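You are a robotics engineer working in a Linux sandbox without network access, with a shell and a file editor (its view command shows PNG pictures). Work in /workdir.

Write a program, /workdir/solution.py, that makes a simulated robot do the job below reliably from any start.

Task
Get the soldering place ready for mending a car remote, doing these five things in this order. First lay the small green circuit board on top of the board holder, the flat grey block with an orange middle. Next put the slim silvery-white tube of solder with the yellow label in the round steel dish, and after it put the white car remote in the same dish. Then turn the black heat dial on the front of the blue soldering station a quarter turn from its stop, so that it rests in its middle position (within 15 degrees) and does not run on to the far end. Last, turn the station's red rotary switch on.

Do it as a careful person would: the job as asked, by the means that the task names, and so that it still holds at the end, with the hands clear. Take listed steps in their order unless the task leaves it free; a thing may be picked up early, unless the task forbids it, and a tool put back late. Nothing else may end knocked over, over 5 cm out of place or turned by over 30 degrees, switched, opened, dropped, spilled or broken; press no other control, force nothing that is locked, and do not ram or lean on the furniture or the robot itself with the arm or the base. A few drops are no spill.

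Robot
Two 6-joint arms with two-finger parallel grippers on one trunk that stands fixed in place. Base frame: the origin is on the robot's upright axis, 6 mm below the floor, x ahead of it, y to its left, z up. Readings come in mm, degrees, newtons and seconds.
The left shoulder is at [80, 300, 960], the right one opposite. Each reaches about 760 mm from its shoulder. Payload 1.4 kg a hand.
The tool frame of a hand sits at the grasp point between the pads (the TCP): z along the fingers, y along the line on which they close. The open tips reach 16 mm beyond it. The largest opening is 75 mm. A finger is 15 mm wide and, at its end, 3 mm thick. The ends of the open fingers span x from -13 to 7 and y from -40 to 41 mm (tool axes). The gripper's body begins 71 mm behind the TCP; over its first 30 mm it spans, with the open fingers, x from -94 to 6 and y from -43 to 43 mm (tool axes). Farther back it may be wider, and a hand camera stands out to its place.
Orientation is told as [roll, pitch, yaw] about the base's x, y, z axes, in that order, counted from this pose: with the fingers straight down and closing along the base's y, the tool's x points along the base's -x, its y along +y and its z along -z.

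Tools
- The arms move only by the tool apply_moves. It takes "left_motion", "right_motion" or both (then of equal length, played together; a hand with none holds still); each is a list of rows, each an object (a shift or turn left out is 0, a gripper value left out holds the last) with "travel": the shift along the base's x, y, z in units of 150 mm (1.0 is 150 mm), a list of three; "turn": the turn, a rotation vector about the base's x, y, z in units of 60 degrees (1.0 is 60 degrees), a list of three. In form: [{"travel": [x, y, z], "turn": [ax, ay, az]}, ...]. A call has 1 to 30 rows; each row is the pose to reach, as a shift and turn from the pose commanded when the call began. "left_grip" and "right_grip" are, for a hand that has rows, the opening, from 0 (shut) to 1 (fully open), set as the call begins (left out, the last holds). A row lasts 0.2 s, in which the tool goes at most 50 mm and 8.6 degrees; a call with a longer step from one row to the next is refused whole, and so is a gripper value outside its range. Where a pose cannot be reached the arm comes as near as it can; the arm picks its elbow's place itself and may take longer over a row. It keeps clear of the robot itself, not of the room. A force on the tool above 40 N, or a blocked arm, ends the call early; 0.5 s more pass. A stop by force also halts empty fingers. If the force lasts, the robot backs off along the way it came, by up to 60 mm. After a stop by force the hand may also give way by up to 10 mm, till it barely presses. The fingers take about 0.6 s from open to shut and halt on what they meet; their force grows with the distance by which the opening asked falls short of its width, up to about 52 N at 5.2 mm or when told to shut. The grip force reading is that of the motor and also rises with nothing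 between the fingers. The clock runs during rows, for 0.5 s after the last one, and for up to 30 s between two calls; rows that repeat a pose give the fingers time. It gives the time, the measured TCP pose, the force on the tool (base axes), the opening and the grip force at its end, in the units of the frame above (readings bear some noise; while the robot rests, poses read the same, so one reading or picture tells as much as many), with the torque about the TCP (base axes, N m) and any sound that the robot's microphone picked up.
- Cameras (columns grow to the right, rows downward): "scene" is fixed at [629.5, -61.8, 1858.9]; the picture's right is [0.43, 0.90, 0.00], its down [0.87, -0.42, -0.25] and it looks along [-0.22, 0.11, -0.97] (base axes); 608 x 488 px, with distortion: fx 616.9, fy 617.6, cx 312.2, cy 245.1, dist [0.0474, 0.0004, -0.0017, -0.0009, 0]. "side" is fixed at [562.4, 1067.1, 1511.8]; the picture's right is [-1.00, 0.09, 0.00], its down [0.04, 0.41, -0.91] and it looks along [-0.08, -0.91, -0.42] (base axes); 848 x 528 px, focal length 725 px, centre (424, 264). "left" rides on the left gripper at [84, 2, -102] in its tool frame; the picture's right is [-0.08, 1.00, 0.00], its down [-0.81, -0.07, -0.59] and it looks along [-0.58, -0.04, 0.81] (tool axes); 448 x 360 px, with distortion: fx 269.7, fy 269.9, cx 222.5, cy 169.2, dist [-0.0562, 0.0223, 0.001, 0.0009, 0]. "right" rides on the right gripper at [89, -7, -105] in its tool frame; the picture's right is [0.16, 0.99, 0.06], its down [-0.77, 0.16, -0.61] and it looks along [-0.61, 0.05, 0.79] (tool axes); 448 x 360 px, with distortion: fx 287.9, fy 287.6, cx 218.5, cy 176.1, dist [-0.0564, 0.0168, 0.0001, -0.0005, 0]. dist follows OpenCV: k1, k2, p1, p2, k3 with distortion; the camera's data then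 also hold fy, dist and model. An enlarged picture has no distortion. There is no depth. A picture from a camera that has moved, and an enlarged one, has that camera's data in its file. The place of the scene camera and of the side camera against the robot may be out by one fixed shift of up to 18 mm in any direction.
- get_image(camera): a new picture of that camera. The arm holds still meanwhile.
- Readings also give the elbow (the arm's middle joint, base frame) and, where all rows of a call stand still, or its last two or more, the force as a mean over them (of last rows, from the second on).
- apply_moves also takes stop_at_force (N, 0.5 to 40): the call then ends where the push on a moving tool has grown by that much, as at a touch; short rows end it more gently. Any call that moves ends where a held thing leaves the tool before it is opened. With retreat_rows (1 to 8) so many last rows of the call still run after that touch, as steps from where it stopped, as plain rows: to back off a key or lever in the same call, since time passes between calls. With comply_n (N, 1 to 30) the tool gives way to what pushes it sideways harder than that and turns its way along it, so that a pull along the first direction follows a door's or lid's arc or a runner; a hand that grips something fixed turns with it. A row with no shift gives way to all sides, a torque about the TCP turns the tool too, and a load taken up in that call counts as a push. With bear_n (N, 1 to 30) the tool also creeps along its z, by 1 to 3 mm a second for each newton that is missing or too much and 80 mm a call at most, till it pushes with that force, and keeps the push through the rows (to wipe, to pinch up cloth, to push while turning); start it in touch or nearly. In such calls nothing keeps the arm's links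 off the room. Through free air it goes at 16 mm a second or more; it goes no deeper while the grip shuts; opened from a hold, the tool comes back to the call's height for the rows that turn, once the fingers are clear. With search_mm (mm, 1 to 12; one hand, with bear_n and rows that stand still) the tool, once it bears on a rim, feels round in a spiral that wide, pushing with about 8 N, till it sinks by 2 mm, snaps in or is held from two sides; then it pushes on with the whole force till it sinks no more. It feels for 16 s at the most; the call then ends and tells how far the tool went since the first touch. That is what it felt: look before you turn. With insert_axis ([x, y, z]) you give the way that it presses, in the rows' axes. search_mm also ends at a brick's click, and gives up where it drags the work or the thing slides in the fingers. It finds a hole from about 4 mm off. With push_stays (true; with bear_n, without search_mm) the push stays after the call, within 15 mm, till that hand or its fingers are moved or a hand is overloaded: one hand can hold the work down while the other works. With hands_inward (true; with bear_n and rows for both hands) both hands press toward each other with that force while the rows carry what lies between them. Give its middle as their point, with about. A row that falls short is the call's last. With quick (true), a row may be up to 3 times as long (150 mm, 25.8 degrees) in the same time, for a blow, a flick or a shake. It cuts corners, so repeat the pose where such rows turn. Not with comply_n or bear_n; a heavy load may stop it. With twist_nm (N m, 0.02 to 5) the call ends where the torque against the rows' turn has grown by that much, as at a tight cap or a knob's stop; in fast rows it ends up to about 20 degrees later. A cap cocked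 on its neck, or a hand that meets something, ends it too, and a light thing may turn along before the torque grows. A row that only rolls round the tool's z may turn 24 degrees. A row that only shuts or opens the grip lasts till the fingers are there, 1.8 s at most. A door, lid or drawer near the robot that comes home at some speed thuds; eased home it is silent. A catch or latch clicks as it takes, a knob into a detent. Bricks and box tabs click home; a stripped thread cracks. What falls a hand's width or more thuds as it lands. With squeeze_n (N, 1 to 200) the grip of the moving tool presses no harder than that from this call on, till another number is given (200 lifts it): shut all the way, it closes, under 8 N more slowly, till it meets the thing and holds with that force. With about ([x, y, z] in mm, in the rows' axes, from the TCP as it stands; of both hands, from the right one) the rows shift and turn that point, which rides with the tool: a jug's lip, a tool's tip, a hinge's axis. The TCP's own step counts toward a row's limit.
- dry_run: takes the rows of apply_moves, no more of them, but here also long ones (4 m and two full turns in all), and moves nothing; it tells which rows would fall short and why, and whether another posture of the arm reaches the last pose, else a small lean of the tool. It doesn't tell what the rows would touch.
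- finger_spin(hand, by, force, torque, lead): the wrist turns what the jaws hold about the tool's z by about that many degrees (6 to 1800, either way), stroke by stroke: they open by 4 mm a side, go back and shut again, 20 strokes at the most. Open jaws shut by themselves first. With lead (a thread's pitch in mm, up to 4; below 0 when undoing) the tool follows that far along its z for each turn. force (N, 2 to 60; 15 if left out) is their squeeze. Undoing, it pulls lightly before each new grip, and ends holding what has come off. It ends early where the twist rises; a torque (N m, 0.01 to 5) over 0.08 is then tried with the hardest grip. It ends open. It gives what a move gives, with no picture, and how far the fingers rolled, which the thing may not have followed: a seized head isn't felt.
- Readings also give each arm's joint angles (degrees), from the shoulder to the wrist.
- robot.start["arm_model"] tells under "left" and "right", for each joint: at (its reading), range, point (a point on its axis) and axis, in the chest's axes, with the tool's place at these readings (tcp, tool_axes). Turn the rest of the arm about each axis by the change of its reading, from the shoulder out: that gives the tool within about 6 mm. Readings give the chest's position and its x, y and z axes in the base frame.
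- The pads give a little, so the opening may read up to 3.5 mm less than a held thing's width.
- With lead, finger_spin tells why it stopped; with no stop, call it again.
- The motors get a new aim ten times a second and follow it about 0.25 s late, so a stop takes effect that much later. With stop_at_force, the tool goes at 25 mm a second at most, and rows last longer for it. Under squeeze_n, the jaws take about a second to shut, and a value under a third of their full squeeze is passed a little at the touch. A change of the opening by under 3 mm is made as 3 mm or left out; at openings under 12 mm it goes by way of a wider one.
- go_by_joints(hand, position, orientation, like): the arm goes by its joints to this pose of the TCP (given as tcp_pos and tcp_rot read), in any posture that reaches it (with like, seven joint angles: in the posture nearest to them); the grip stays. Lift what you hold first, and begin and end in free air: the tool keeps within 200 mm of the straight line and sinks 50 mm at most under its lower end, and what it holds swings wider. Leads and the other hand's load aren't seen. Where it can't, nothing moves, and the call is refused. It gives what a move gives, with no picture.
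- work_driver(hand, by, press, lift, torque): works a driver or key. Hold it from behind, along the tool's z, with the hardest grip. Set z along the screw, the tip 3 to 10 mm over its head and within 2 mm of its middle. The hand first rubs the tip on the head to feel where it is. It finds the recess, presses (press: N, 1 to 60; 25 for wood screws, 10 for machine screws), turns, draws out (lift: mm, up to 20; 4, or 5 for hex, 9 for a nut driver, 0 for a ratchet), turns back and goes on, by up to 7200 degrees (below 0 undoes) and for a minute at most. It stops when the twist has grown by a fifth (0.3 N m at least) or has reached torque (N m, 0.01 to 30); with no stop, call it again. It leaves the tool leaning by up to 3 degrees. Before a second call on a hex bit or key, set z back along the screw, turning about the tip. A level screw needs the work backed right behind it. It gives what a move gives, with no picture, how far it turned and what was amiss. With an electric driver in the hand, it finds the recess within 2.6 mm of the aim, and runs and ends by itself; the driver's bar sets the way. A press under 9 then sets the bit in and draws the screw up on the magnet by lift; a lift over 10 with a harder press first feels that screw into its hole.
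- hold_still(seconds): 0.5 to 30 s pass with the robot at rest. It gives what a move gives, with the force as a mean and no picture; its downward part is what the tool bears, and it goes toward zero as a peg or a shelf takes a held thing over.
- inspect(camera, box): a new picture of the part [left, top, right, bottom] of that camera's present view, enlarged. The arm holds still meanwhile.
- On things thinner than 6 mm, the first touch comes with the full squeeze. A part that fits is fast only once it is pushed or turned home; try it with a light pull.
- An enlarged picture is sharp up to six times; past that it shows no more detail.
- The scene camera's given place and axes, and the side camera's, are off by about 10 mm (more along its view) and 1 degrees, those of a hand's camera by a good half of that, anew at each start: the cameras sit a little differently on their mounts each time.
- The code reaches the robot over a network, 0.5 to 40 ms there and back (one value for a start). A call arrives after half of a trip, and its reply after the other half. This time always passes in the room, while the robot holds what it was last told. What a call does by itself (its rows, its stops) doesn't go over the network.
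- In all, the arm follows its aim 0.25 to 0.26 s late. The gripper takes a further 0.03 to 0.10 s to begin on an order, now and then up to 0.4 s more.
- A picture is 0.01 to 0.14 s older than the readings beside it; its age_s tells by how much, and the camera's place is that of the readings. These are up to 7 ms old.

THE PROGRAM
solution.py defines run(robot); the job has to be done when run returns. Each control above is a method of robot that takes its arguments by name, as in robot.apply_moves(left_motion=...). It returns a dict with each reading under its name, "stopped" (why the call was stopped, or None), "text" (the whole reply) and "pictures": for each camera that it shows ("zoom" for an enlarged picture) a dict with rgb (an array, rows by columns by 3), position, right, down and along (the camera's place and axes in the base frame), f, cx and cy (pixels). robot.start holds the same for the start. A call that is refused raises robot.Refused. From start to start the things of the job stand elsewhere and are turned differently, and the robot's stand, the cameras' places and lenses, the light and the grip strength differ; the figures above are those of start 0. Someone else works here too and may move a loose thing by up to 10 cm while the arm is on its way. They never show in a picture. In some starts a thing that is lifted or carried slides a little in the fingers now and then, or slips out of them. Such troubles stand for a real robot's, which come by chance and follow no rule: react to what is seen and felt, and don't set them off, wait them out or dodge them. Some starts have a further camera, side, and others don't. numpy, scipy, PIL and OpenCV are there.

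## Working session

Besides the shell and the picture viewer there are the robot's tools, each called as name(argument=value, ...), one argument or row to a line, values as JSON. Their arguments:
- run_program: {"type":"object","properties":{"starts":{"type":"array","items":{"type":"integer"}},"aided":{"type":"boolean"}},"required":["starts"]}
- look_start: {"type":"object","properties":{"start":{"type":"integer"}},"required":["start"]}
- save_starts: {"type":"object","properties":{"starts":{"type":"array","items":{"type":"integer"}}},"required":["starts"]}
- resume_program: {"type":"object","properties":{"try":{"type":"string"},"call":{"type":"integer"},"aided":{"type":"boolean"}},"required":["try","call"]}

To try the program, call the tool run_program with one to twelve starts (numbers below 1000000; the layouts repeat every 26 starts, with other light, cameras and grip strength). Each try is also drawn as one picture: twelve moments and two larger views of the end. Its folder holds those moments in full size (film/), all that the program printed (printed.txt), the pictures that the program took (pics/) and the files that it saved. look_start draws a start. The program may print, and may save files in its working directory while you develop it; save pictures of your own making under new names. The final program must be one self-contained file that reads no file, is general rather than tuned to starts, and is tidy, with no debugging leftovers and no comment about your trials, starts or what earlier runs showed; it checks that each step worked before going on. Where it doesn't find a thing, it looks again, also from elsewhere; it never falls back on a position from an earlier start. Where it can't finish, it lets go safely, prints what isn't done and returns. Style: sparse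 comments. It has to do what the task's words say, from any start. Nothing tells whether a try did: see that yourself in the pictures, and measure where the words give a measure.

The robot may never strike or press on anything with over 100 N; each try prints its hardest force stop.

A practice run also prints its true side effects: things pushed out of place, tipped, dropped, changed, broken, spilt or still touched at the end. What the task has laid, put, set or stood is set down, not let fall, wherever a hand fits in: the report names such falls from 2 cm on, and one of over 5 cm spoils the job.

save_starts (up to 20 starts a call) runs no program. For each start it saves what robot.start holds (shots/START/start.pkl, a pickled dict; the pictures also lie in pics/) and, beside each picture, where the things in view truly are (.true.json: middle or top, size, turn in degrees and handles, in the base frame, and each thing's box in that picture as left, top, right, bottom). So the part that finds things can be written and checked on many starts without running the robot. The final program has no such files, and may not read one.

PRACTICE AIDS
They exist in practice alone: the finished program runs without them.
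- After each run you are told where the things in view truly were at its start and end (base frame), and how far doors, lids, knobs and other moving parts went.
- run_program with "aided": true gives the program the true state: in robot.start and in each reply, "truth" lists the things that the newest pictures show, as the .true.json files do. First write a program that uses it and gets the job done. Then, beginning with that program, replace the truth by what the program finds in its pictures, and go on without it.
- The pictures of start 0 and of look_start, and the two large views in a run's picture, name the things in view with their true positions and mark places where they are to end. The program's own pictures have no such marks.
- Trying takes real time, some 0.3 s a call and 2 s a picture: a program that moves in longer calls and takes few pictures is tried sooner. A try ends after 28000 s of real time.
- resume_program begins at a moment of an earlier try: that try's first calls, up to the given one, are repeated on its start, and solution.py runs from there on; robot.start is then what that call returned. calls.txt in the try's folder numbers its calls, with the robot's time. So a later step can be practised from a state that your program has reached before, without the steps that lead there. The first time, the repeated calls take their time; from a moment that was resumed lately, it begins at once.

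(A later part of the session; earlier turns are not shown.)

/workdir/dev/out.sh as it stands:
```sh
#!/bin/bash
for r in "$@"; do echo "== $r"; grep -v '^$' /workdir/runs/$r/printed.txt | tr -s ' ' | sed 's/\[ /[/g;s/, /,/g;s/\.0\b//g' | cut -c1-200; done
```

run_program(
  starts=[184,189,191,192,197,198,201,202,203,204,205,207],
)

```text
start 184: the program ran to its end; ended at 512 s after 291 calls; force stops 0; side effects: none; picture: runs/027_start184/film.png
truly, at the start (base frame, mm): remote circuit board middle [427.0, -205.0, 899.0], turned -112.0 degrees; board holder middle [445.0, -346.0, 908.0], turned -65.0 degrees; solder dispenser middle [519.0, -90.0, 905.0], turned -75.0 degrees; steel parts dish middle [504.0, 131.0, 918.0], turned 159.0 degrees; car remote middle [434.0, -42.0, 904.0], turned 73.0 degrees; soldering heat dial middle [754.0, 11.0, 927.0], turned to 0.0 degrees (shut 0.0, open 180.0); soldering station switch middle [748.0, -47.0, 927.0], turned to 0.0 degrees (shut 0.0, open 90.0); grimy lock cylinder middle [478.0, 328.0, 913.0], turned -61.0 degrees; service bench pliers drawer middle [538.0, -390.0, 786.0], slid to 0.0 (shut 0.0, open 320.0); grimy lock cylinder middle [617.0, 320.0, 913.0], turned 18.0 degrees; service bench drivers drawer middle [611.0, 351.0, 786.0], slid to 0.0 (shut 0.0, open 320.0); ultrasonic start key middle [604.0, 470.0, 967.0], slid to -0.0 (shut 0.0, open 3.0); iron rest middle [677.0, -251.0, 926.0], turned -96.0 degrees; soldering iron middle [676.0, -266.0, 946.0], turned -96.0 degrees; soldering iron lead middle [638.0, 7.0, 904.0]
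truly, at the end (base frame, mm): remote circuit board middle [446.0, -347.0, 917.0], turned 115.0 degrees; board holder middle [445.0, -346.0, 908.0], turned -65.0 degrees; solder dispenser middle [493.0, 151.0, 919.0], turned -123.0 degrees; steel parts dish middle [481.0, 160.0, 918.0], turned 159.0 degrees; car remote middle [466.0, 185.0, 918.0], turned -136.0 degrees; soldering heat dial middle [746.0, 12.0, 927.0], turned to 89.2 degrees (shut 0.0, open 180.0); soldering station switch middle [748.0, -46.0, 927.0], turned to 90.0 degrees (shut 0.0, open 90.0); grimy lock cylinder middle [478.0, 328.0, 913.0], turned -61.0 degrees; ultrasonic start key middle [604.0, 470.0, 967.0], slid to -0.0 (shut 0.0, open 3.0); drill press guard middle [527.0, -804.0, 1002.0], turned to 0.0 degrees (shut 0.0, open 110.0); sponge middle [563.0, 725.0, 914.0]; service bench pliers drawer middle [538.0, -390.0, 786.0], slid to 0.0 (shut 0.0, open 320.0)
truly, parts that move: soldering heat dial turns from 0 (shut) to 180 (open) degrees: 0 at the start, 0 to 89.2 on the way, 89.2 at the end; soldering station switch turns from 0 (shut) to 90 (open) degrees: 0 at the start, 0 to 90 on the way, 90 at the end; service bench pliers drawer slides from 0 (shut) to 320 (open) mm: 0 at the start, 0 to 0 on the way, 0 at the end; service bench drivers drawer slides from 0 (shut) to 320 (open) mm: 0 at the start, 0 to 0 on the way, 0 at the end; ultrasonic start key slides from 0 (shut) to 3 (open) mm: -0 at the start, -0 to -0 on the way, -0 at the end; ultrasonic cleaner lid turns from 0 (shut) to 95 (open) degrees: -0 at the start, -0 to -0 on the way, -0 at the end; drill press guard turns from 0 (shut) to 110 (open) degrees: 0 at the start, 0 to 0 on the way, 0 at the end; strike five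 drawer slides from 0 (shut) to 110 (open) mm: 0 at the start, 0 to 0 on the way, 0 at the end

start 189: the program ran to its end; ended at 549 s after 334 calls; force stops 0; side effects: none; picture: runs/027_start189/film.png
truly, at the start (base frame, mm): remote circuit board middle [460.0, -250.0, 896.0], turned 179.0 degrees; board holder middle [572.0, -344.0, 905.0], turned -27.0 degrees; solder dispenser middle [554.0, -142.0, 903.0], turned -101.0 degrees; steel parts dish middle [577.0, 147.0, 918.0], turned -126.0 degrees; car remote middle [477.0, -11.0, 901.0], turned 111.0 degrees; soldering heat dial middle [797.0, 44.0, 925.0], turned to 0.0 degrees (shut 0.0, open 180.0); soldering station switch middle [792.0, -14.0, 925.0], turned to 0.0 degrees (shut 0.0, open 90.0); grimy lock cylinder middle [567.0, 330.0, 911.0], turned 6.0 degrees; grimy lock cylinder middle [621.0, 263.0, 911.0], turned 71.0 degrees; service bench drivers drawer middle [655.0, 384.0, 784.0], slid to 0.0 (shut 0.0, open 320.0); service bench pliers drawer middle [581.0, -358.0, 784.0], slid to 0.0 (shut 0.0, open 320.0); ultrasonic start key middle [647.0, 503.0, 965.0], slid to -0.0 (shut 0.0, open 3.0); soldering iron lead middle [682.0, 39.0, 902.0]; iron rest middle [721.0, -218.0, 924.0], turned -96.0 degrees; soldering iron middle [719.0, -233.0, 944.0], turned -96.0 degrees
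truly, at the end (base frame, mm): remote circuit board middle [572.0, -346.0, 915.0], turned 153.0 degrees; board holder middle [572.0, -344.0, 905.0], turned -27.0 degrees; solder dispenser middle [582.0, 161.0, 917.0], turned 161.0 degrees; steel parts dish middle [578.0, 150.0, 916.0], turned -130.0 degrees; car remote middle [574.0, 123.0, 915.0], turned 160.0 degrees; soldering heat dial middle [790.0, 19.0, 925.0], turned to 91.8 degrees (shut 0.0, open 180.0); soldering station switch middle [798.0, -38.0, 925.0], turned to 90.0 degrees (shut 0.0, open 90.0); grimy lock cylinder middle [567.0, 330.0, 911.0], turned 6.0 degrees; ultrasonic start key middle [647.0, 503.0, 965.0], slid to -0.0 (shut 0.0, open 3.0); drill press guard middle [570.0, -772.0, 1000.0], turned to 0.0 degrees (shut 0.0, open 110.0)
truly, parts that move: soldering heat dial turns from 0 (shut) to 180 (open) degrees: 0 at the start, 0 to 93.3 on the way, 91.8 at the end; soldering station switch turns from 0 (shut) to 90 (open) degrees: 0 at the start, 0 to 90 on the way, 90 at the end; service bench drivers drawer slides from 0 (shut) to 320 (open) mm: 0 at the start, 0 to 0 on the way, 0 at the end; service bench pliers drawer slides from 0 (shut) to 320 (open) mm: 0 at the start, 0 to 0 on the way, 0 at the end; ultrasonic start key slides from 0 (shut) to 3 (open) mm: -0 at the start, -0 to -0 on the way, -0 at the end; ultrasonic cleaner lid turns from 0 (shut) to 95 (open) degrees: -0 at the start, -0 to -0 on the way, -0 at the end; drill press guard turns from 0 (shut) to 110 (open) degrees: 0 at the start, 0 to 0 on the way, 0 at the end; drill press chuck turns from 0 (shut) to 360 (open) degrees: 0 at the start, 0 to 0 on the way, 0 at the end

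start 191: the program ran to its end; ended at 611 s after 347 calls; force stops 0; side effects: none; picture: runs/027_start191/film.png
truly, at the start (base frame, mm): remote circuit board middle [451.0, -165.0, 893.0], turned 91.0 degrees; board holder middle [575.0, -315.0, 903.0], turned 161.0 degrees; solder dispenser middle [577.0, -129.0, 899.0], turned -69.0 degrees; steel parts dish middle [642.0, 84.0, 916.0], turned -12.0 degrees; car remote middle [448.0, -23.0, 898.0], turned 81.0 degrees; soldering heat dial middle [781.0, 29.0, 921.0], turned to 0.0 degrees (shut 0.0, open 180.0); soldering station switch middle [779.0, -29.0, 921.0], turned to 0.0 degrees (shut 0.0, open 90.0); grimy lock cylinder middle [513.0, 358.0, 907.0], turned 3.0 degrees; grimy lock cylinder middle [566.0, 294.0, 907.0], turned -20.0 degrees; service bench drivers drawer middle [617.0, 359.0, 781.0], slid to 0.0 (shut 0.0, open 320.0); service bench pliers drawer middle [592.0, -386.0, 781.0], slid to 0.0 (shut 0.0, open 320.0); soldering iron lead middle [657.0, 8.0, 898.0]; iron rest middle [722.0, -238.0, 920.0], turned -92.0 degrees; soldering iron middle [722.0, -253.0, 940.0], turned -92.0 degrees; ultrasonic cleaner lid middle [722.0, 533.0, 1046.0], turned to -0.0 degrees (shut 0.0, open 95.0)
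truly, at the end (base frame, mm): remote circuit board middle [574.0, -316.0, 913.0], turned -19.0 degrees; board holder middle [575.0, -315.0, 903.0], turned 161.0 degrees; solder dispenser middle [650.0, 92.0, 915.0], turned -14.0 degrees; steel parts dish middle [642.0, 84.0, 914.0], turned -8.0 degrees; car remote middle [651.0, 54.0, 916.0], turned 175.0 degrees; soldering heat dial middle [771.0, 42.0, 921.0], turned to 88.8 degrees (shut 0.0, open 180.0); soldering station switch middle [776.0, -16.0, 921.0], turned to 90.0 degrees (shut 0.0, open 90.0); grimy lock cylinder middle [513.0, 358.0, 907.0], turned 3.0 degrees; grimy lock cylinder middle [566.0, 294.0, 907.0], turned -20.0 degrees
truly, parts that move: soldering heat dial turns from 0 (shut) to 180 (open) degrees: 0 at the start, 0 to 88.8 on the way, 88.8 at the end; soldering station switch turns from 0 (shut) to 90 (open) degrees: 0 at the start, 0 to 90 on the way, 90 at the end; service bench drivers drawer slides from 0 (shut) to 320 (open) mm: 0 at the start, 0 to 0 on the way, 0 at the end; service bench pliers drawer slides from 0 (shut) to 320 (open) mm: 0 at the start, 0 to 0 on the way, 0 at the end; ultrasonic cleaner lid turns from 0 (shut) to 95 (open) degrees: -0 at the start, -0 to -0 on the way, -0 at the end; ultrasonic start key slides from 0 (shut) to 3 (open) mm: -0 at the start, -0 to -0 on the way, -0 at the end; shell one drawer slides from 0 (shut) to 110 (open) mm: 0 at the start, 0 to 0 on the way, 0 at the end; shell two drawer slides from 0 (shut) to 110 (open) mm: 0 at the start, 0 to 0 on the way, 0 at the end

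start 192: the program ran to its end; ended at 504 s after 292 calls; force stops 0; side effects: none; picture: runs/027_start192/film.png
truly, at the start (base frame, mm): remote circuit board middle [477.0, -20.0, 909.0], turned -83.0 degrees; board holder middle [633.0, -208.0, 919.0], turned -83.0 degrees; solder dispenser middle [669.0, 105.0, 916.0], turned -16.0 degrees; steel parts dish middle [658.0, 284.0, 931.0], turned -92.0 degrees; car remote middle [499.0, 102.0, 915.0], turned -37.0 degrees; soldering heat dial middle [798.0, 246.0, 938.0], turned to 0.0 degrees (shut 0.0, open 180.0); soldering station switch middle [802.0, 188.0, 938.0], turned to 0.0 degrees (shut 0.0, open 90.0); service bench pliers drawer middle [652.0, -186.0, 797.0], slid to 0.0 (shut 0.0, open 320.0); grimy lock cylinder middle [544.0, 465.0, 924.0], turned 70.0 degrees; grimy lock cylinder middle [512.0, 535.0, 924.0], turned 54.0 degrees; soldering iron lead middle [685.0, 222.0, 915.0]; service bench drivers drawer middle [601.0, 557.0, 797.0], slid to 0.0 (shut 0.0, open 320.0); drill press guard middle [710.0, -596.0, 1013.0], turned to 0.0 degrees (shut 0.0, open 110.0)
truly, at the end (base frame, mm): remote circuit board middle [635.0, -208.0, 929.0], turned -83.0 degrees; board holder middle [633.0, -208.0, 919.0], turned -83.0 degrees; solder dispenser middle [663.0, 292.0, 933.0], turned -10.0 degrees; steel parts dish middle [655.0, 281.0, 932.0], turned -104.0 degrees; car remote middle [653.0, 256.0, 934.0], turned -7.0 degrees; soldering heat dial middle [789.0, 238.0, 938.0], turned to 88.6 degrees (shut 0.0, open 180.0); soldering station switch middle [803.0, 182.0, 938.0], turned to 90.0 degrees (shut 0.0, open 90.0); grimy lock cylinder middle [512.0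, 535.0, 924.0], turned 54.0 degrees; grimy lock cylinder middle [544.0, 465.0, 924.0], turned 70.0 degrees; ultrasonic start key middle [574.0, 673.0, 978.0], slid to -0.0 (shut 0.0, open 3.0)
truly, parts that move: soldering heat dial turns from 0 (shut) to 180 (open) degrees: 0 at the start, 0 to 88.6 on the way, 88.6 at the end; soldering station switch turns from 0 (shut) to 90 (open) degrees: 0 at the start, 0 to 90 on the way, 90 at the end; service bench pliers drawer slides from 0 (shut) to 320 (open) mm: 0 at the start, 0 to 0 on the way, 0 at the end; service bench drivers drawer slides from 0 (shut) to 320 (open) mm: 0 at the start, 0 to 0 on the way, 0 at the end; drill press guard turns from 0 (shut) to 110 (open) degrees: 0 at the start, 0 to 0 on the way, 0 at the end; ultrasonic start key slides from 0 (shut) to 3 (open) mm: -0 at the start, -0 to -0 on the way, -0 at the end; drill press chuck turns from 0 (shut) to 360 (open) degrees: 0 at the start, 0 to 0 on the way, 0 at the end; ultrasonic cleaner lid turns from 0 (shut) to 95 (open) degrees: -0 at the start, -0 to -0 on the way, -0 at the end

start 197: the program ran to its end; ended at 544 s after 322 calls; force stops 0; side effects: none; picture: runs/027_start197/film.png
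truly, at the start (base frame, mm): remote circuit board middle [482.0, -56.0, 908.0], turned 29.0 degrees; board holder middle [491.0, -267.0, 917.0], turned -127.0 degrees; solder dispenser middle [621.0, -41.0, 914.0], turned -47.0 degrees; steel parts dish middle [543.0, 167.0, 927.0], turned 87.0 degrees; car remote middle [477.0, 42.0, 913.0], turned -20.0 degrees; soldering heat dial middle [804.0, 54.0, 936.0], turned to 0.0 degrees (shut 0.0, open 180.0); soldering station switch middle [799.0, -4.0, 936.0], turned to 0.0 degrees (shut 0.0, open 90.0); grimy lock cylinder middle [542.0, 396.0, 922.0], turned 7.0 degrees; grimy lock cylinder middle [676.0, 310.0, 922.0], turned 79.0 degrees; service bench drivers drawer middle [656.0, 392.0, 795.0], slid to 0.0 (shut 0.0, open 320.0); service bench pliers drawer middle [594.0, -351.0, 795.0], slid to 0.0 (shut 0.0, open 320.0); ultrasonic start key middle [647.0, 510.0, 976.0], slid to -0.0 (shut 0.0, open 3.0); soldering iron lead middle [689.0, 46.0, 913.0]; iron rest middle [732.0, -209.0, 935.0], turned -95.0 degrees; soldering iron middle [731.0, -224.0, 955.0], turned -95.0 degrees
truly, at the end (base frame, mm): remote circuit board middle [490.0, -267.0, 927.0], turned 53.0 degrees; board holder middle [491.0, -267.0, 917.0], turned -127.0 degrees; solder dispenser middle [550.0, 177.0, 928.0], turned -12.0 degrees; steel parts dish middle [542.0, 167.0, 927.0], turned 76.0 degrees; car remote middle [538.0, 136.0, 927.0], turned -13.0 degrees; soldering heat dial middle [805.0, 58.0, 936.0], turned to 91.0 degrees (shut 0.0, open 180.0); soldering station switch middle [796.0, 0.0, 936.0], turned to 89.6 degrees (shut 0.0, open 90.0); grimy lock cylinder middle [542.0, 396.0, 922.0], turned 7.0 degrees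; ultrasonic start key middle [647.0, 510.0, 976.0], slid to -0.0 (shut 0.0, open 3.0)
truly, parts that move: soldering heat dial turns from 0 (shut) to 180 (open) degrees: 0 at the start, 0 to 92.5 on the way, 91 at the end; soldering station switch turns from 0 (shut) to 90 (open) degrees: 0 at the start, 0 to 89.6 on the way, 89.6 at the end; service bench drivers drawer slides from 0 (shut) to 320 (open) mm: 0 at the start, 0 to 0 on the way, 0 at the end; service bench pliers drawer slides from 0 (shut) to 320 (open) mm: 0 at the start, 0 to 0 on the way, 0 at the end; ultrasonic start key slides from 0 (shut) to 3 (open) mm: -0 at the start, -0 to -0 on the way, -0 at the end; ultrasonic cleaner lid turns from 0 (shut) to 95 (open) degrees: -0 at the start, -0 to -0 on the way, -0 at the end; shell one drawer slides from 0 (shut) to 110 (open) mm: 0 at the start, 0 to 0 on the way, 0 at the end; shell two drawer slides from 0 (shut) to 110 (open) mm: 0 at the start, 0 to 0 on the way, 0 at the end

start 198: the program ran to its end; ended at 512 s after 302 calls; force stops 0; side effects: none; picture: runs/027_start198/film.png
truly, at the start (base frame, mm): remote circuit board middle [545.0, -88.0, 899.0], turned 72.0 degrees; board holder middle [639.0, -211.0, 908.0], turned 134.0 degrees; solder dispenser middle [543.0, 46.0, 905.0], turned 60.0 degrees; steel parts dish middle [522.0, 200.0, 918.0], turned 99.0 degrees; car remote middle [465.0, -47.0, 904.0], turned 96.0 degrees; soldering heat dial middle [779.0, 118.0, 927.0], turned to 0.0 degrees (shut 0.0, open 180.0); soldering station switch middle [786.0, 61.0, 927.0], turned to 0.0 degrees (shut 0.0, open 90.0); grimy lock cylinder middle [477.0, 431.0, 913.0], turned -46.0 degrees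; service bench pliers drawer middle [653.0, -319.0, 786.0], slid to 0.0 (shut 0.0, open 320.0); grimy lock cylinder middle [605.0, 296.0, 913.0], turned 28.0 degrees; service bench drivers drawer middle [569.0, 421.0, 786.0], slid to 0.0 (shut 0.0, open 320.0); iron rest middle [760.0, -154.0, 926.0], turned -84.0 degrees; soldering iron middle [762.0, -169.0, 946.0], turned -84.0 degrees; soldering iron lead middle [668.0, 89.0, 904.0]
truly, at the end (base frame, mm): remote circuit board middle [639.0, -211.0, 917.0], turned 134.0 degrees; board holder middle [639.0, -211.0, 908.0], turned 134.0 degrees; solder dispenser middle [539.0, 231.0, 919.0], turned 76.0 degrees; steel parts dish middle [524.0, 234.0, 918.0], turned 100.0 degrees; car remote middle [501.0, 253.0, 918.0], turned -116.0 degrees; soldering heat dial middle [769.0, 121.0, 927.0], turned to 89.3 degrees (shut 0.0, open 180.0); soldering station switch middle [780.0, 64.0, 927.0], turned to 90.0 degrees (shut 0.0, open 90.0); grimy lock cylinder middle [477.0, 431.0, 913.0], turned -46.0 degrees; ultrasonic cleaner lid middle [647.0, 608.0, 1052.0], turned to -0.0 degrees (shut 0.0, open 95.0)
truly, parts that move: soldering heat dial turns from 0 (shut) to 180 (open) degrees: 0 at the start, 0 to 89.3 on the way, 89.3 at the end; soldering station switch turns from 0 (shut) to 90 (open) degrees: 0 at the start, 0 to 90 on the way, 90 at the end; service bench pliers drawer slides from 0 (shut) to 320 (open) mm: 0 at the start, 0 to 0 on the way, 0 at the end; service bench drivers drawer slides from 0 (shut) to 320 (open) mm: 0 at the start, 0 to 0 on the way, 0 at the end; ultrasonic cleaner lid turns from 0 (shut) to 95 (open) degrees: -0 at the start, -0 to -0 on the way, -0 at the end; ultrasonic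 start key slides from 0 (shut) to 3 (open) mm: -0 at the start, -0 to -0 on the way, -0 at the end; shell one drawer slides from 0 (shut) to 110 (open) mm: 0 at the start, 0 to 0 on the way, 0 at the end; shell two drawer slides from 0 (shut) to 110 (open) mm: 0 at the start, 0 to 0 on the way, 0 at the end

start 201: the program ran to its end; ended at 492 s after 288 calls; force stops 0; side effects: none; picture: runs/027_start201/film.png
truly, at the start (base frame, mm): remote circuit board middle [597.0, -178.0, 910.0], turned -4.0 degrees; board holder middle [596.0, -281.0, 919.0], turned 121.0 degrees; solder dispenser middle [589.0, -45.0, 916.0], turned -32.0 degrees; steel parts dish middle [568.0, 152.0, 931.0], turned 65.0 degrees; car remote middle [498.0, -41.0, 915.0], turned -41.0 degrees; soldering heat dial middle [801.0, 82.0, 938.0], turned to 0.0 degrees (shut 0.0, open 180.0); soldering station switch middle [804.0, 25.0, 938.0], turned to 0.0 degrees (shut 0.0, open 90.0); grimy lock cylinder middle [509.0, 398.0, 924.0], turned 7.0 degrees; service bench pliers drawer middle [649.0, -347.0, 797.0], slid to 0.0 (shut 0.0, open 320.0); grimy lock cylinder middle [611.0, 365.0, 924.0], turned 79.0 degrees; service bench drivers drawer middle [608.0, 397.0, 797.0], slid to 0.0 (shut 0.0, open 320.0); iron rest middle [766.0, -188.0, 937.0], turned -87.0 degrees; soldering iron middle [767.0, -203.0, 957.0], turned -87.0 degrees
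truly, at the end (base frame, mm): remote circuit board middle [595.0, -279.0, 930.0], turned -58.0 degrees; board holder middle [596.0, -281.0, 919.0], turned 121.0 degrees; solder dispenser middle [577.0, 153.0, 930.0], turned 26.0 degrees; steel parts dish middle [570.0, 159.0, 929.0], turned 61.0 degrees; car remote middle [563.0, 188.0, 929.0], turned 28.0 degrees; soldering heat dial middle [790.0, 80.0, 938.0], turned to 90.9 degrees (shut 0.0, open 180.0); soldering station switch middle [800.0, 23.0, 938.0], turned to 90.0 degrees (shut 0.0, open 90.0); grimy lock cylinder middle [509.0, 398.0, 924.0], turned 7.0 degrees; grimy lock cylinder middle [611.0, 365.0, 924.0], turned 79.0 degrees
truly, parts that move: soldering heat dial turns from 0 (shut) to 180 (open) degrees: 0 at the start, 0 to 91.3 on the way, 90.9 at the end; soldering station switch turns from 0 (shut) to 90 (open) degrees: 0 at the start, 0 to 90 on the way, 90 at the end; service bench pliers drawer slides from 0 (shut) to 320 (open) mm: 0 at the start, 0 to 0 on the way, 0 at the end; service bench drivers drawer slides from 0 (shut) to 320 (open) mm: 0 at the start, 0 to 0 on the way, 0 at the end; ultrasonic cleaner lid turns from 0 (shut) to 95 (open) degrees: -0 at the start, -0 to -0 on the way, -0 at the end; ultrasonic start key slides from 0 (shut) to 3 (open) mm: -0 at the start, -0 to -0 on the way, -0 at the end; shell two drawer slides from 0 (shut) to 110 (open) mm: 0 at the start, 0 to 0 on the way, 0 at the end; shell three drawer slides from 0 (shut) to 110 (open) mm: 0 at the start, 0 to 0 on the way, 0 at the end

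start 202: the program ran to its end; ended at 286 s after 178 calls; force stops 0; side effects: none; picture: runs/027_start202/film.png
truly, at the start (base frame, mm): remote circuit board middle [429.0, -81.0, 899.0], turned 115.0 degrees; board holder middle [534.0, -244.0, 908.0], turned 37.0 degrees; solder dispenser middle [503.0, -75.0, 906.0], turned 157.0 degrees; steel parts dish middle [456.0, 198.0, 919.0], turned -87.0 degrees; car remote middle [421.0, 64.0, 905.0], turned -146.0 degrees; soldering heat dial middle [705.0, 106.0, 928.0], turned to 0.0 degrees (shut 0.0, open 180.0); soldering station switch middle [710.0, 48.0, 928.0], turned to 0.0 degrees (shut 0.0, open 90.0); grimy lock cylinder middle [440.0, 424.0, 914.0], turned 36.0 degrees; ultrasonic start key middle [470.0, 528.0, 968.0], slid to -0.0 (shut 0.0, open 3.0); service bench pliers drawer middle [569.0, -329.0, 787.0], slid to 0.0 (shut 0.0, open 320.0); grimy lock cylinder middle [532.0, 321.0, 914.0], turned 97.0 degrees; service bench drivers drawer middle [500.0, 413.0, 787.0], slid to 0.0 (shut 0.0, open 320.0); ultrasonic cleaner lid middle [582.0, 599.0, 1052.0], turned to -0.0 degrees (shut 0.0, open 95.0); iron rest middle [680.0, -166.0, 927.0], turned -85.0 degrees; soldering iron middle [681.0, -181.0, 947.0], turned -85.0 degrees
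truly, at the end (base frame, mm): remote circuit board middle [535.0, -245.0, 917.0], turned 37.0 degrees; board holder middle [534.0, -244.0, 908.0], turned 37.0 degrees; solder dispenser middle [467.0, 205.0, 920.0], turned 121.0 degrees; steel parts dish middle [456.0, 198.0, 919.0], turned -87.0 degrees; car remote middle [433.0, 184.0, 919.0], turned 122.0 degrees; soldering heat dial middle [705.0, 109.0, 928.0], turned to 89.0 degrees (shut 0.0, open 180.0); soldering station switch middle [709.0, 51.0, 928.0], turned to 88.9 degrees (shut 0.0, open 90.0); ultrasonic start key middle [470.0, 528.0, 968.0], slid to -0.0 (shut 0.0, open 3.0); grimy lock cylinder middle [440.0, 424.0, 914.0], turned 36.0 degrees; ultrasonic cleaner lid middle [582.0, 599.0, 1052.0], turned to -0.0 degrees (shut 0.0, open 95.0); grimy lock cylinder middle [532.0, 321.0, 914.0], turned 97.0 degrees
truly, parts that move: soldering heat dial turns from 0 (shut) to 180 (open) degrees: 0 at the start, 0 to 89 on the way, 89 at the end; soldering station switch turns from 0 (shut) to 90 (open) degrees: 0 at the start, 0 to 89.6 on the way, 88.9 at the end; ultrasonic start key slides from 0 (shut) to 3 (open) mm: -0 at the start, -0 to -0 on the way, -0 at the end; service bench pliers drawer slides from 0 (shut) to 320 (open) mm: 0 at the start, 0 to 0 on the way, 0 at the end; service bench drivers drawer slides from 0 (shut) to 320 (open) mm: 0 at the start, 0 to 0 on the way, 0 at the end; ultrasonic cleaner lid turns from 0 (shut) to 95 (open) degrees: -0 at the start, -0 to -0 on the way, -0 at the end; shell one drawer slides from 0 (shut) to 110 (open) mm: 0 at the start, 0 to 0 on the way, 0 at the end; shell three drawer slides from 0 (shut) to 110 (open) mm: 0 at the start, 0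 to 0 on the way, 0 at the end

start 203: the program ran to its end; ended at 534 s after 295 calls; force stops 0; side effects: none; picture: runs/027_start203/film.png
truly, at the start (base frame, mm): remote circuit board middle [456.0, -135.0, 892.0], turned 20.0 degrees; board holder middle [500.0, -230.0, 901.0], turned -85.0 degrees; solder dispenser middle [497.0, -44.0, 899.0], turned -41.0 degrees; steel parts dish middle [667.0, 201.0, 915.0], turned -73.0 degrees; car remote middle [469.0, 43.0, 898.0], turned 173.0 degrees; soldering heat dial middle [770.0, 112.0, 921.0], turned to 0.0 degrees (shut 0.0, open 180.0); soldering station switch middle [775.0, 54.0, 921.0], turned to 0.0 degrees (shut 0.0, open 90.0); grimy lock cylinder middle [522.0, 424.0, 907.0], turned -12.0 degrees; service bench pliers drawer middle [629.0, -322.0, 780.0], slid to 0.0 (shut 0.0, open 320.0); grimy lock cylinder middle [560.0, 353.0, 907.0], turned 19.0 degrees; service bench drivers drawer middle [569.0, 421.0, 780.0], slid to 0.0 (shut 0.0, open 320.0); ultrasonic start key middle [541.0, 537.0, 961.0], slid to -0.0 (shut 0.0, open 3.0); iron rest middle [742.0, -159.0, 920.0], turned -85.0 degrees; soldering iron middle [743.0, -174.0, 940.0], turned -85.0 degrees; soldering iron lead middle [656.0, 82.0, 898.0]
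truly, at the end (base frame, mm): remote circuit board middle [499.0, -230.0, 911.0], turned -85.0 degrees; board holder middle [500.0, -230.0, 901.0], turned -85.0 degrees; solder dispenser middle [687.0, 255.0, 913.0], turned -15.0 degrees; steel parts dish middle [680.0, 240.0, 912.0], turned -74.0 degrees; car remote middle [681.0, 215.0, 912.0], turned 168.0 degrees; soldering heat dial middle [750.0, 98.0, 921.0], turned to 88.5 degrees (shut 0.0, open 180.0); soldering station switch middle [770.0, 43.0, 921.0], turned to 90.0 degrees (shut 0.0, open 90.0); ultrasonic start key middle [541.0, 537.0, 961.0], slid to -0.0 (shut 0.0, open 3.0); grimy lock cylinder middle [522.0, 424.0, 907.0], turned -12.0 degrees; grimy lock cylinder middle [560.0, 353.0, 907.0], turned 19.0 degrees; service bench drivers drawer middle [569.0, 421.0, 780.0], slid to 0.0 (shut 0.0, open 320.0)
truly, parts that move: soldering heat dial turns from 0 (shut) to 180 (open) degrees: 0 at the start, 0 to 88.5 on the way, 88.5 at the end; soldering station switch turns from 0 (shut) to 90 (open) degrees: 0 at the start, 0 to 90 on the way, 90 at the end; service bench pliers drawer slides from 0 (shut) to 320 (open) mm: 0 at the start, 0 to 0 on the way, 0 at the end; service bench drivers drawer slides from 0 (shut) to 320 (open) mm: 0 at the start, 0 to 0 on the way, 0 at the end; ultrasonic start key slides from 0 (shut) to 3 (open) mm: -0 at the start, -0 to -0 on the way, -0 at the end; ultrasonic cleaner lid turns from 0 (shut) to 95 (open) degrees: -0 at the start, -0 to -0 on the way, -0 at the end; shell two drawer slides from 0 (shut) to 110 (open) mm: 0 at the start, 0 to 0 on the way, 0 at the end; shell three drawer slides from 0 (shut) to 110 (open) mm: 0 at the start, 0 to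 0 on the way, 0 at the end

start 204: the program ran to its end; ended at 308 s after 197 calls; force stops 0; side effects: none; picture: runs/027_start204/film.png
truly, at the start (base frame, mm): remote circuit board middle [594.0, -100.0, 894.0], turned 171.0 degrees; board holder middle [438.0, -238.0, 904.0], turned -81.0 degrees; solder dispenser middle [502.0, 38.0, 901.0], turned 4.0 degrees; steel parts dish middle [573.0, 282.0, 916.0], turned 18.0 degrees; car remote middle [382.0, 217.0, 900.0], turned 121.0 degrees; soldering heat dial middle [694.0, 174.0, 923.0], turned to 0.0 degrees (shut 0.0, open 180.0); soldering station switch middle [701.0, 117.0, 923.0], turned to 0.0 degrees (shut 0.0, open 90.0); grimy lock cylinder middle [435.0, 407.0, 909.0], turned 24.0 degrees; grimy lock cylinder middle [501.0, 431.0, 909.0], turned 93.0 degrees; service bench pliers drawer middle [570.0, -264.0, 782.0], slid to 0.0 (shut 0.0, open 320.0); soldering iron lead middle [586.0, 147.0, 900.0]; service bench drivers drawer middle [482.0, 476.0, 782.0], slid to 0.0 (shut 0.0, open 320.0); ultrasonic start key middle [449.0, 591.0, 963.0], slid to -0.0 (shut 0.0, open 3.0); iron rest middle [676.0, -98.0, 922.0], turned -83.0 degrees; soldering iron middle [678.0, -112.0, 942.0], turned -83.0 degrees
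truly, at the end (base frame, mm): remote circuit board middle [436.0, -239.0, 913.0], turned 99.0 degrees; board holder middle [438.0, -238.0, 904.0], turned -81.0 degrees; solder dispenser middle [574.0, 297.0, 916.0], turned 1.0 degrees; steel parts dish middle [573.0, 282.0, 916.0], turned 18.0 degrees; car remote middle [574.0, 257.0, 917.0], turned -177.0 degrees; soldering heat dial middle [694.0, 178.0, 923.0], turned to 89.2 degrees (shut 0.0, open 180.0); soldering station switch middle [699.0, 120.0, 923.0], turned to 88.8 degrees (shut 0.0, open 90.0); ultrasonic start key middle [449.0, 591.0, 963.0], slid to -0.0 (shut 0.0, open 3.0); grimy lock cylinder middle [435.0, 407.0, 909.0], turned 24.0 degrees; grimy lock cylinder middle [501.0, 431.0, 909.0], turned 93.0 degrees; sponge middle [355.0, 831.0, 909.0]; ultrasonic cleaner lid middle [559.0, 664.0, 1048.0], turned to -0.0 degrees (shut 0.0, open 95.0)
truly, parts that move: soldering heat dial turns from 0 (shut) to 180 (open) degrees: 0 at the start, 0 to 89.2 on the way, 89.2 at the end; soldering station switch turns from 0 (shut) to 90 (open) degrees: 0 at the start, 0 to 88.8 on the way, 88.8 at the end; service bench pliers drawer slides from 0 (shut) to 320 (open) mm: 0 at the start, 0 to 0 on the way, 0 at the end; service bench drivers drawer slides from 0 (shut) to 320 (open) mm: 0 at the start, 0 to 0 on the way, 0 at the end; ultrasonic start key slides from 0 (shut) to 3 (open) mm: -0 at the start, -0 to -0 on the way, -0 at the end; ultrasonic cleaner lid turns from 0 (shut) to 95 (open) degrees: -0 at the start, -0 to -0 on the way, -0 at the end; shell one drawer slides from 0 (shut) to 110 (open) mm: 0 at the start, 0 to 0 on the way, 0 at the end; shell two drawer slides from 0 (shut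) to 110 (open) mm: 0 at the start, 0 to 0 on the way, 0 at the end

start 205: the program ran to its end; ended at 437 s after 257 calls; force stops 0; side effects: none; picture: runs/027_start205/film.png
truly, at the start (base frame, mm): remote circuit board middle [446.0, -155.0, 902.0], turned -92.0 degrees; board holder middle [547.0, -233.0, 912.0], turned -60.0 degrees; solder dispenser middle [457.0, 14.0, 908.0], turned -179.0 degrees; steel parts dish middle [609.0, 205.0, 923.0], turned 59.0 degrees; car remote middle [440.0, 184.0, 907.0], turned -65.0 degrees; soldering heat dial middle [732.0, 170.0, 930.0], turned to 0.0 degrees (shut 0.0, open 180.0); soldering station switch middle [737.0, 112.0, 930.0], turned to 0.0 degrees (shut 0.0, open 90.0); grimy lock cylinder middle [439.0, 408.0, 916.0], turned -46.0 degrees; grimy lock cylinder middle [502.0, 427.0, 916.0], turned 19.0 degrees; service bench pliers drawer middle [591.0, -263.0, 789.0], slid to 0.0 (shut 0.0, open 320.0); service bench drivers drawer middle [531.0, 480.0, 789.0], slid to 0.0 (shut 0.0, open 320.0); soldering iron lead middle [622.0, 150.0, 907.0]; ultrasonic start key middle [503.0, 595.0, 970.0], slid to -0.0 (shut 0.0, open 3.0); iron rest middle [704.0, -101.0, 929.0], turned -85.0 degrees
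truly, at the end (base frame, mm): remote circuit board middle [547.0, -232.0, 922.0], turned -60.0 degrees; board holder middle [547.0, -233.0, 912.0], turned -60.0 degrees; solder dispenser middle [611.0, 218.0, 922.0], turned 159.0 degrees; steel parts dish middle [607.0, 211.0, 921.0], turned 51.0 degrees; car remote middle [606.0, 182.0, 921.0], turned -18.0 degrees; soldering heat dial middle [732.0, 170.0, 930.0], turned to 88.9 degrees (shut 0.0, open 180.0); soldering station switch middle [737.0, 112.0, 930.0], turned to 88.8 degrees (shut 0.0, open 90.0); grimy lock cylinder middle [439.0, 408.0, 916.0], turned -46.0 degrees; ultrasonic start key middle [503.0, 595.0, 970.0], slid to -0.0 (shut 0.0, open 3.0); grimy lock cylinder middle [502.0, 427.0, 916.0], turned 19.0 degrees; sponge middle [417.0, 839.0, 916.0]; ultrasonic cleaner lid middle [616.0, 664.0, 1055.0], turned to -0.0 degrees (shut 0.0, open 95.0)
truly, parts that move: soldering heat dial turns from 0 (shut) to 180 (open) degrees: 0 at the start, 0 to 88.9 on the way, 88.9 at the end; soldering station switch turns from 0 (shut) to 90 (open) degrees: 0 at the start, 0 to 88.8 on the way, 88.8 at the end; service bench pliers drawer slides from 0 (shut) to 320 (open) mm: 0 at the start, 0 to 0 on the way, 0 at the end; service bench drivers drawer slides from 0 (shut) to 320 (open) mm: 0 at the start, 0 to 0 on the way, 0 at the end; ultrasonic start key slides from 0 (shut) to 3 (open) mm: -0 at the start, -0 to -0 on the way, -0 at the end; ultrasonic cleaner lid turns from 0 (shut) to 95 (open) degrees: -0 at the start, -0 to -0 on the way, -0 at the end; drill press guard turns from 0 (shut) to 110 (open) degrees: 0 at the start, 0 to 0 on the way, 0 at the end; shell one drawer slides from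 0 (shut) to 110 (open) mm: 0 at the start, 0 to 0 on the way, 0 at the end

start 207: the program ran to its end; ended at 533 s after 326 calls; force stops 0; side effects: none; picture: runs/027_start207/film.png
truly, at the start (base frame, mm): remote circuit board middle [406.0, 1.0, 895.0], turned -115.0 degrees; board holder middle [498.0, -189.0, 903.0], turned -154.0 degrees; solder dispenser middle [501.0, 84.0, 901.0], turned -173.0 degrees; steel parts dish middle [517.0, 213.0, 916.0], turned -86.0 degrees; car remote middle [385.0, 200.0, 900.0], turned -93.0 degrees; soldering heat dial middle [691.0, 96.0, 923.0], turned to 0.0 degrees (shut 0.0, open 180.0); soldering station switch middle [688.0, 38.0, 923.0], turned to 0.0 degrees (shut 0.0, open 90.0); grimy lock cylinder middle [483.0, 343.0, 909.0], turned 95.0 degrees; grimy lock cylinder middle [496.0, 424.0, 909.0], turned 26.0 degrees; service bench drivers drawer middle [533.0, 430.0, 782.0], slid to 0.0 (shut 0.0, open 320.0); soldering iron lead middle [572.0, 85.0, 900.0]; drill press guard middle [500.0, -728.0, 998.0], turned to 0.0 degrees (shut 0.0, open 110.0); service bench pliers drawer middle [493.0, -314.0, 782.0], slid to 0.0 (shut 0.0, open 320.0); drill press chuck middle [556.0, -726.0, 1116.0], turned to 0.0 degrees (shut 0.0, open 360.0); drill press switch middle [496.0, -722.0, 1263.0], turned to 0.0 degrees (shut 0.0, open 90.0)
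truly, at the end (base frame, mm): remote circuit board middle [495.0, -189.0, 912.0], turned -154.0 degrees; board holder middle [498.0, -189.0, 903.0], turned -154.0 degrees; solder dispenser middle [494.0, 227.0, 915.0], turned -159.0 degrees; steel parts dish middle [490.0, 234.0, 914.0], turned -95.0 degrees; car remote middle [478.0, 263.0, 914.0], turned -158.0 degrees; soldering heat dial middle [691.0, 97.0, 923.0], turned to 89.3 degrees (shut 0.0, open 180.0); soldering station switch middle [688.0, 39.0, 923.0], turned to 88.5 degrees (shut 0.0, open 90.0); grimy lock cylinder middle [496.0, 424.0, 909.0], turned 26.0 degrees; grimy lock cylinder middle [483.0, 343.0, 909.0], turned 95.0 degrees; drill press guard middle [500.0, -728.0, 998.0], turned to 0.0 degrees (shut 0.0, open 110.0); service bench pliers drawer middle [493.0, -314.0, 782.0], slid to 0.0 (shut 0.0, open 320.0); drill press chuck middle [556.0, -726.0, 1116.0], turned to 0.0 degrees (shut 0.0, open 360.0); drill press switch middle [496.0, -722.0, 1263.0], turned to 0.0 degrees (shut 0.0, open 90.0); ultrasonic cleaner lid middle [642.0, 602.0, 1048.0], turned to -0.0 degrees (shut 0.0, open 95.0)
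truly, parts that move: soldering heat dial turns from 0 (shut) to 180 (open) degrees: 0 at the start, 0 to 89.3 on the way, 89.3 at the end; soldering station switch turns from 0 (shut) to 90 (open) degrees: 0 at the start, 0 to 88.5 on the way, 88.5 at the end; service bench drivers drawer slides from 0 (shut) to 320 (open) mm: 0 at the start, 0 to 0 on the way, 0 at the end; drill press guard turns from 0 (shut) to 110 (open) degrees: 0 at the start, 0 to 0 on the way, 0 at the end; service bench pliers drawer slides from 0 (shut) to 320 (open) mm: 0 at the start, 0 to 0 on the way, 0 at the end; drill press chuck turns from 0 (shut) to 360 (open) degrees: 0 at the start, 0 to 0 on the way, 0 at the end; drill press switch turns from 0 (shut) to 90 (open) degrees: 0 at the start, 0 to 0 on the way, 0 at the end; ultrasonic cleaner lid turns from 0 (shut) to 95 (open) degrees: -0 at the start, -0 to -0 on the way, -0 at the end
```

```bash
cd /workdir && cp dev/sol.py data/sol_027.py && for s in 184 189 191 192 197 198 201 202 203 204 205 207; do dev/out.sh 027_start$s | grep -E '^==|!!|CRASH|Gave|Not done|no pinch|pinched|^room|^plan|^shift|relay|worked' | grep -v 'heard: click$' | cut -c1-130 | tr '\n' ';' | sed 's/\. / /g;s/\.\]/]/g'; echo; done
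```

```text
== 027_start184;plan circuit board right cost 3 z [0.21 0 -0.98] None;plan solder tube right cost 42 z [-0.74 0.18 -0.64] None;plan car remote left cost 17 z [-0.41 -0.1 -0.91] None;room 383 [-19 33 0] [-69 -12 -0];shift steel dish [-19 33 0] cost 0;room 343 [0 0 0] [-69 -12 -0]; pinched 26.3 [-0.2 -1.2 -0.7]; !! 169 stopped in row 4 (left hand): the held thing left the tool; the commanded pose is now the ; worked 0 [49 4 36.5] [-3 -4.3 -0.2];room 347 [0 0 0] [-69 -12 -0]; pinched 27 [-2 1.1 -0.6]; worked 26.3 [0.3 -0.8 4.1] [0.4 -0.2 0.2];room 92 [0 0 0] [0 0 0]; pinched 9.6 [-0.9 -0.2 -2.2]; worked 9.6 [1.3 0.1 -3.4] [-0.9 -0.8 0.5];room 14 [0 0 0] [0 0 0]; pinched 9.6 [1 -3.1 -0.8]; worked 12.6 [-4.3 7.9 -0.5] [-0.6 -0.1 2.5]; pinched 11.5 [0.7 -0.4 -0.6]; worked 11.5 [0.1 1.4 -2.3] [-0.3 0.9 0.5];
== 027_start189;plan circuit board right cost 8 z [0.5 0 -0.87] None; relay 40 direct 181;plan solder tube right cost 40 z [-0.5 0.12 -0.86] (array([[500.,-140.,894]]),array([150]));plan solder tube left cost 22 z [-0.74 0 -0.67] None;plan car remote left cost 14 z [0.5 0 -0.87] None;plan car remote left cost 40 z [0.5 0.09 -0.86] None;room 654 [-50 87 0] [-97 26 -0];shift steel dish [-50 87 0] cost 0;room 522 [0 0 0] [-98 -17 -0]; pinched 26.4 [-2 2.5 -0.8]; worked 25.3 [-0.1 3.3 4.7] [0.2 -0.8 1 ];room 161 [0 0 0] [0 0 0]; pinched 26.7 [1 -1.1 -1.1]; worked 27.1 [-1.5 0.8 -1 ] [0.4 0.1 -0.4];room 68 [0 0 0] [0 0 0]; pinched 35.9 [-2.6 -0.7 -0.9]; worked 35.3 [2.5 -0.1 3.6] [0.5 -1.5 -1.7]; pinched 8.5 [-0.4 -0.5 -1.3]; worked 8.6 [-4.1 -7.9 0.8] [-0.3 -0 -1.3];shift steel dish [55 -82 0] cost 0;
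== 027_start191;plan circuit board right cost 6 z [0.41 0 -0.91] None;plan solder tube left cost 60 z [0.74 0.18 -0.64] None;plan car remote left cost 41 z [-0.74 0.07 -0.67] None;plan car remote left cost 41 z [-0.74 0.07 -0.67] None;room 533 [0 130 0] [-77 21 -0];shift steel dish [0 130 0] cost 9;room 354 [0 0 0] [-79 -14 -0]; pinched 26.5 [0.7 0.2 0.4]; !! 183 stopped in row 5 (left hand): the held thing left the tool; the commanded pose is now the ; worked 0 [36.3 0.9 27.7] [-1.2 -1.8 0.1];room 305 [0 0 0] [-58 16 -0]; no pinch [-0 -0.8 -18.5];room 329 [0 0 0] [-58 16 -0]; pinched 26.8 [1.4 0.1 -1.4]; worked 25.2 [0.5 0.9 6.7] [-0.9 -0.9 0.7];room 31 [0 0 0] [0 0 0]; pinched 9.4 [0.1 -0.8 -1.4]; worked 9.6 [-2.1 -1 -1.5] [-0.9 -0.4 0.9];room 6 [0 0 0] [0 0 0]; pinched 10.9 [-0.5 -2 -0.9]; worked 12.2 [-0.1 -0.2 -2.3] [-1 -0.2 1 ]; pinched 10.9 [1.4 0.2 -1.1]; worked 10.9 [-1.1 4.6 0.8] [-0.1 0.2 0.6];shift steel dish [3 -130 0] cost 9;
== 027_start192;plan circuit board right cost 30 z [0 0.67 -0.74] None;plan solder tube left cost 31 z [0.74 0 -0.67] None;plan car remote left cost 23 z [0.67 -0.08 -0.74] None;room 465 [0 130 0] [-58 16 -0];shift steel dish [0 130 0] cost 5;room 292 [0 0 0] [-58 16 -0]; pinched 25.2 [0.9 -1.2 -1.4]; worked 24.4 [0.3 -4 4.9] [-0.8 -0.8 -0.3];room 24 [0 0 0] [0 0 0]; pinched 7.4 [-1.4 -1 -1.7]; worked 8.5 [0 -2.8 -1 ] [-0.7 -0.4 0.1];room 16 [0 0 0] [0 0 0]; pinched 10 [-1.2 -0.7 -1.4]; worked 11.1 [-1 -2.8 -0.9] [-0.5 -0.4 0 ]; pinched 10.4 [-1.6 -0.2 -0.8]; worked 10.4 [-0.7 -6.9 -0.3] [-0.3 0.2 -0.9];shift steel dish [3 -126 0] cost 3;
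== 027_start197;plan circuit board right cost 6 z [0.41 0 -0.91] None; relay 85 direct 114;plan solder tube right cost 85 z [0.1 0.53 -0.84] (array([[540.,-40.,906]]),array([300]));plan solder tube left cost 23 z [0.67 0 -0.74] None;plan car remote left cost 9 z [0.41 0 -0.91] None;room 747 [0 100 0] [-97 26 -0];shift steel dish [0 100 0] cost 0;room 581 [0 0 0] [-97 26 -0]; pinched 26.5 [3.3 0.1 0.3]; worked 24.1 [4.8 3.5 12.6] [0.1 -2.2 0.1];room 104 [0 0 0] [-19 5 -0]; pinched 7.1 [-0.2 0.2 -0.7]; worked 7.1 [0.6 0.3 2.5] [-0.4 -0.2 0.3];room 20 [0 0 0] [0 0 0]; pinched 7.1 [1.1 -0.3 -1.3]; worked 9.5 [0.9 2.4 -1.3] [-1.8 -1.4 0.7];room 9 [0 0 0] [0 0 0]; pinched 9.9 [0.6 -0.6 -0.4]; worked 11.2 [-2.4 -0.9 -1 ] [-0.9 -0 0.8]; pinched 8.5 [0.9 0 -0.8]; worked 8.5 [-2.4 3 0.2] [0 -0.1 0.2];shift steel dish [1 -95 0] cost 0;
== 027_start198;plan circuit board right cost 34 z [-0 -0.67 -0.74] None;plan solder tube left cost 50 z [0.21 -0.4 -0.89] None;plan car remote left cost 23 z [0.59 0 -0.81] None;plan car remote left cost 23 z [0.59 0 -0.81] None;room 414 [0 38 0] [-89 -16 -0];shift steel dish [0 38 0] cost 0;room 365 [0 0 0] [-89 -16 -0]; pinched 26.2 [-0.1 -0.4 -0.4]; !! 184 stopped in row 5 (left hand): the held thing left the tool; the commanded pose is now the ; worked 0 [-7.5 -16.2 18.4] [-0.7 -1.3 -1 ];room 125 [0 0 0] [-29 8 -0]; pinched 6.9 [-0.2 -0 -0.9]; worked 6.9 [-1.8 -0.9 3 ] [-1 0.1 -0.2];room 26 [0 0 0] [0 0 0]; pinched 7.3 [-0.8 -0.1 -0.3]; worked 9.9 [1.1 2.7 -2 ] [-1.9 -2.5 1.3];room 11 [0 0 0] [0 0 0]; pinched 10.1 [0.2 0.4 -1.2]; worked 12.4 [-4 6.6 -1.9] [-1.1 -1.5 2.8]; pinched 11.5 [0.3 0.4 -1.2]; worked 11.8 [-1.9 -1.7 -1.2] [-0.3 0.1 -0.3];
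== 027_start201;plan circuit board right cost 23 z [0.74 0 -0.67] None;plan solder tube left cost 10 z [0.67 0 -0.74] None;plan car remote left cost 16 z [0.5 0 -0.87] None;room 510 [0 100 0] [-87 23 -0];shift steel dish [0 100 0] cost 0;room 375 [0 0 0] [-87 23 -0]; pinched 25.5 [1 -6 -1.4]; worked 24.5 [2.9 -1.2 7.6] [-0.7 -1.3 0.2];room 70 [0 0 0] [0 0 0]; pinched 7 [-1.2 -1.4 -0.6]; worked 7.8 [-1.6 -2.3 -1.9] [-1.9 -1.5 0.7];room 34 [0 0 0] [0 0 0]; pinched 11.2 [-0.1 -1.4 -0.3]; worked 11.2 [-4.2 2.7 -2.3] [0 0.2 2.2]; pinched 11.2 [0.7 -0.4 -0.7]; worked 11.2 [-2 -6.5 2.3] [-0.5 -0.4 -1 ];shift steel dish [0 -93 0] cost 0;
== 027_start202;plan circuit board right cost 4 z [-0.31 0 -0.95] None;plan solder tube left cost 10 z [-0.67 0 -0.74] None;plan car remote left cost 8 z [0.21 0 -0.98] None;room 39 [0 0 0] [0 0 0]; pinched 7 [-0.8 -0.4 -1.2]; worked 10.4 [-2 0.3 -2.2] [-1.6 -1.8 1.8];room 18 [0 0 0] [0 0 0]; pinched 11.6 [-1.6 0.4 -0.6]; worked 12.2 [-2.7 -2.8 -2.9] [-0.9 -0.3 0.7];
== 027_start203;plan circuit board right cost 2 z [0.1 0 -0.99] None;plan solder tube left cost 11 z [0.67 0 -0.74] None;plan car remote left cost 23 z [0.67 -0.08 -0.74] None;room 446 [0 38 0] [-69 -12 -0];shift steel dish [0 38 0] cost 3;room 445 [17 10 0] [-69 -12 -0];shift steel dish [17 10 0] cost 6;room 425 [0 0 0] [-69 -12 -0];room 436 [0 0 0] [-58 16 -0]; pinched 25.9 [-2 -0.5 0.1]; worked 24.8 [-0.4 -4.9 1.4] [-0.6 0 -0.6];room 43 [0 0 0] [0 0 0]; pinched 7 [-2.2 0.1 -0.7]; worked 9.2 [0.3 -4.2 -0.9] [-1.3 -0.5 -0.5];room 32 [0 0 0] [0 0 0]; pinched 10.4 [0.5 -0.3 -1.3]; worked 10 [-3.1 -2.3 -0.1] [-0.4 -0.3 0.7]; pinched 10 [0.4 -0.1 -3.2]; worked 10 [-4.4 -10.9 0.6] [-0.7 -0.1 -1.5];
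== 027_start204;plan circuit board right cost 20 z [0.59 0 -0.81] None;plan solder tube left cost 6 z [0.41 0 -0.91] None;plan car remote left cost 13 z [0.5 0 -0.87] None;plan car remote left cost 14 z [0.5 0 -0.87] None;room 36 [0 0 0] [0 0 0]; pinched 8.1 [-0.9 3.7 -1.2]; worked 9.3 [0.1 -3.5 -2.6] [-1.3 -1 0.1];room 24 [0 0 0] [0 0 0]; pinched 9.9 [-0.1 2.9 -0.9]; worked 12.8 [-2.4 -1.4 -3.7] [-0.6 0.5 0.6];
== 027_start205;plan circuit board right cost 6 z [0.31 -0 -0.95] None;plan circuit board right cost 26 z [-0 -0.41 -0.91] None;plan solder tube left cost 10 z [-0.59 0 -0.81] None;plan car remote left cost 18 z [0.59 0 -0.81] None;room 206 [40 69 0] [0 0 0];shift steel dish [40 69 0] cost 0;room 54 [0 0 0] [0 0 0]; pinched 7.1 [-0.6 -0.6 -0.2]; worked 9.9 [-0.3 -2.2 -0.4] [-1.3 -0.8 0.4];room 43 [0 0 0] [0 0 0]; pinched 12.2 [-0.1 0.2 -0.6]; worked 11.2 [-3 -2.4 -1.9] [-0.8 -0 0.7];shift steel dish [-44 -63 0] cost 0;
== 027_start207;plan circuit board right cost 3 z [0.21 0 -0.98] None;plan circuit board right cost 8 z [0.5 0 -0.87] None;plan circuit board right cost 18 z [0.21 0 -0.98] None;plan circuit board right cost 20 z [0 0 -1] None;plan circuit board right cost 22 z [-0 -0.1 -0.99] None;plan circuit board right cost 22 z [0.5 0 -0.87] None;plan circuit board right cost 24 z [-0 -0.31 -0.95] None;plan solder tube left cost 6 z [-0.41 0 -0.91] None;plan car remote left cost 10 z [0.21 0 -0.98] None;room 76 [-33 19 0] [0 0 0];shift steel dish [-33 19 0] cost 0;room 65 [10 17 0] [0 0 0];shift steel dish [10 17 0] cost 0;room 29 [0 0 0] [0 0 0]; pinched 8 [-0.7 -0.6 -0.9]; worked 9.5 [0.7 -3.8 -0.7] [-1.9 -1.1 0.1];room 11 [0 0 0] [0 0 0]; pinched 9.9 [0.1 -0.3 -0.6]; worked 11.9 [-0.3 -4.1 -2.4] [-1.2 -0.3 -0.5];
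```

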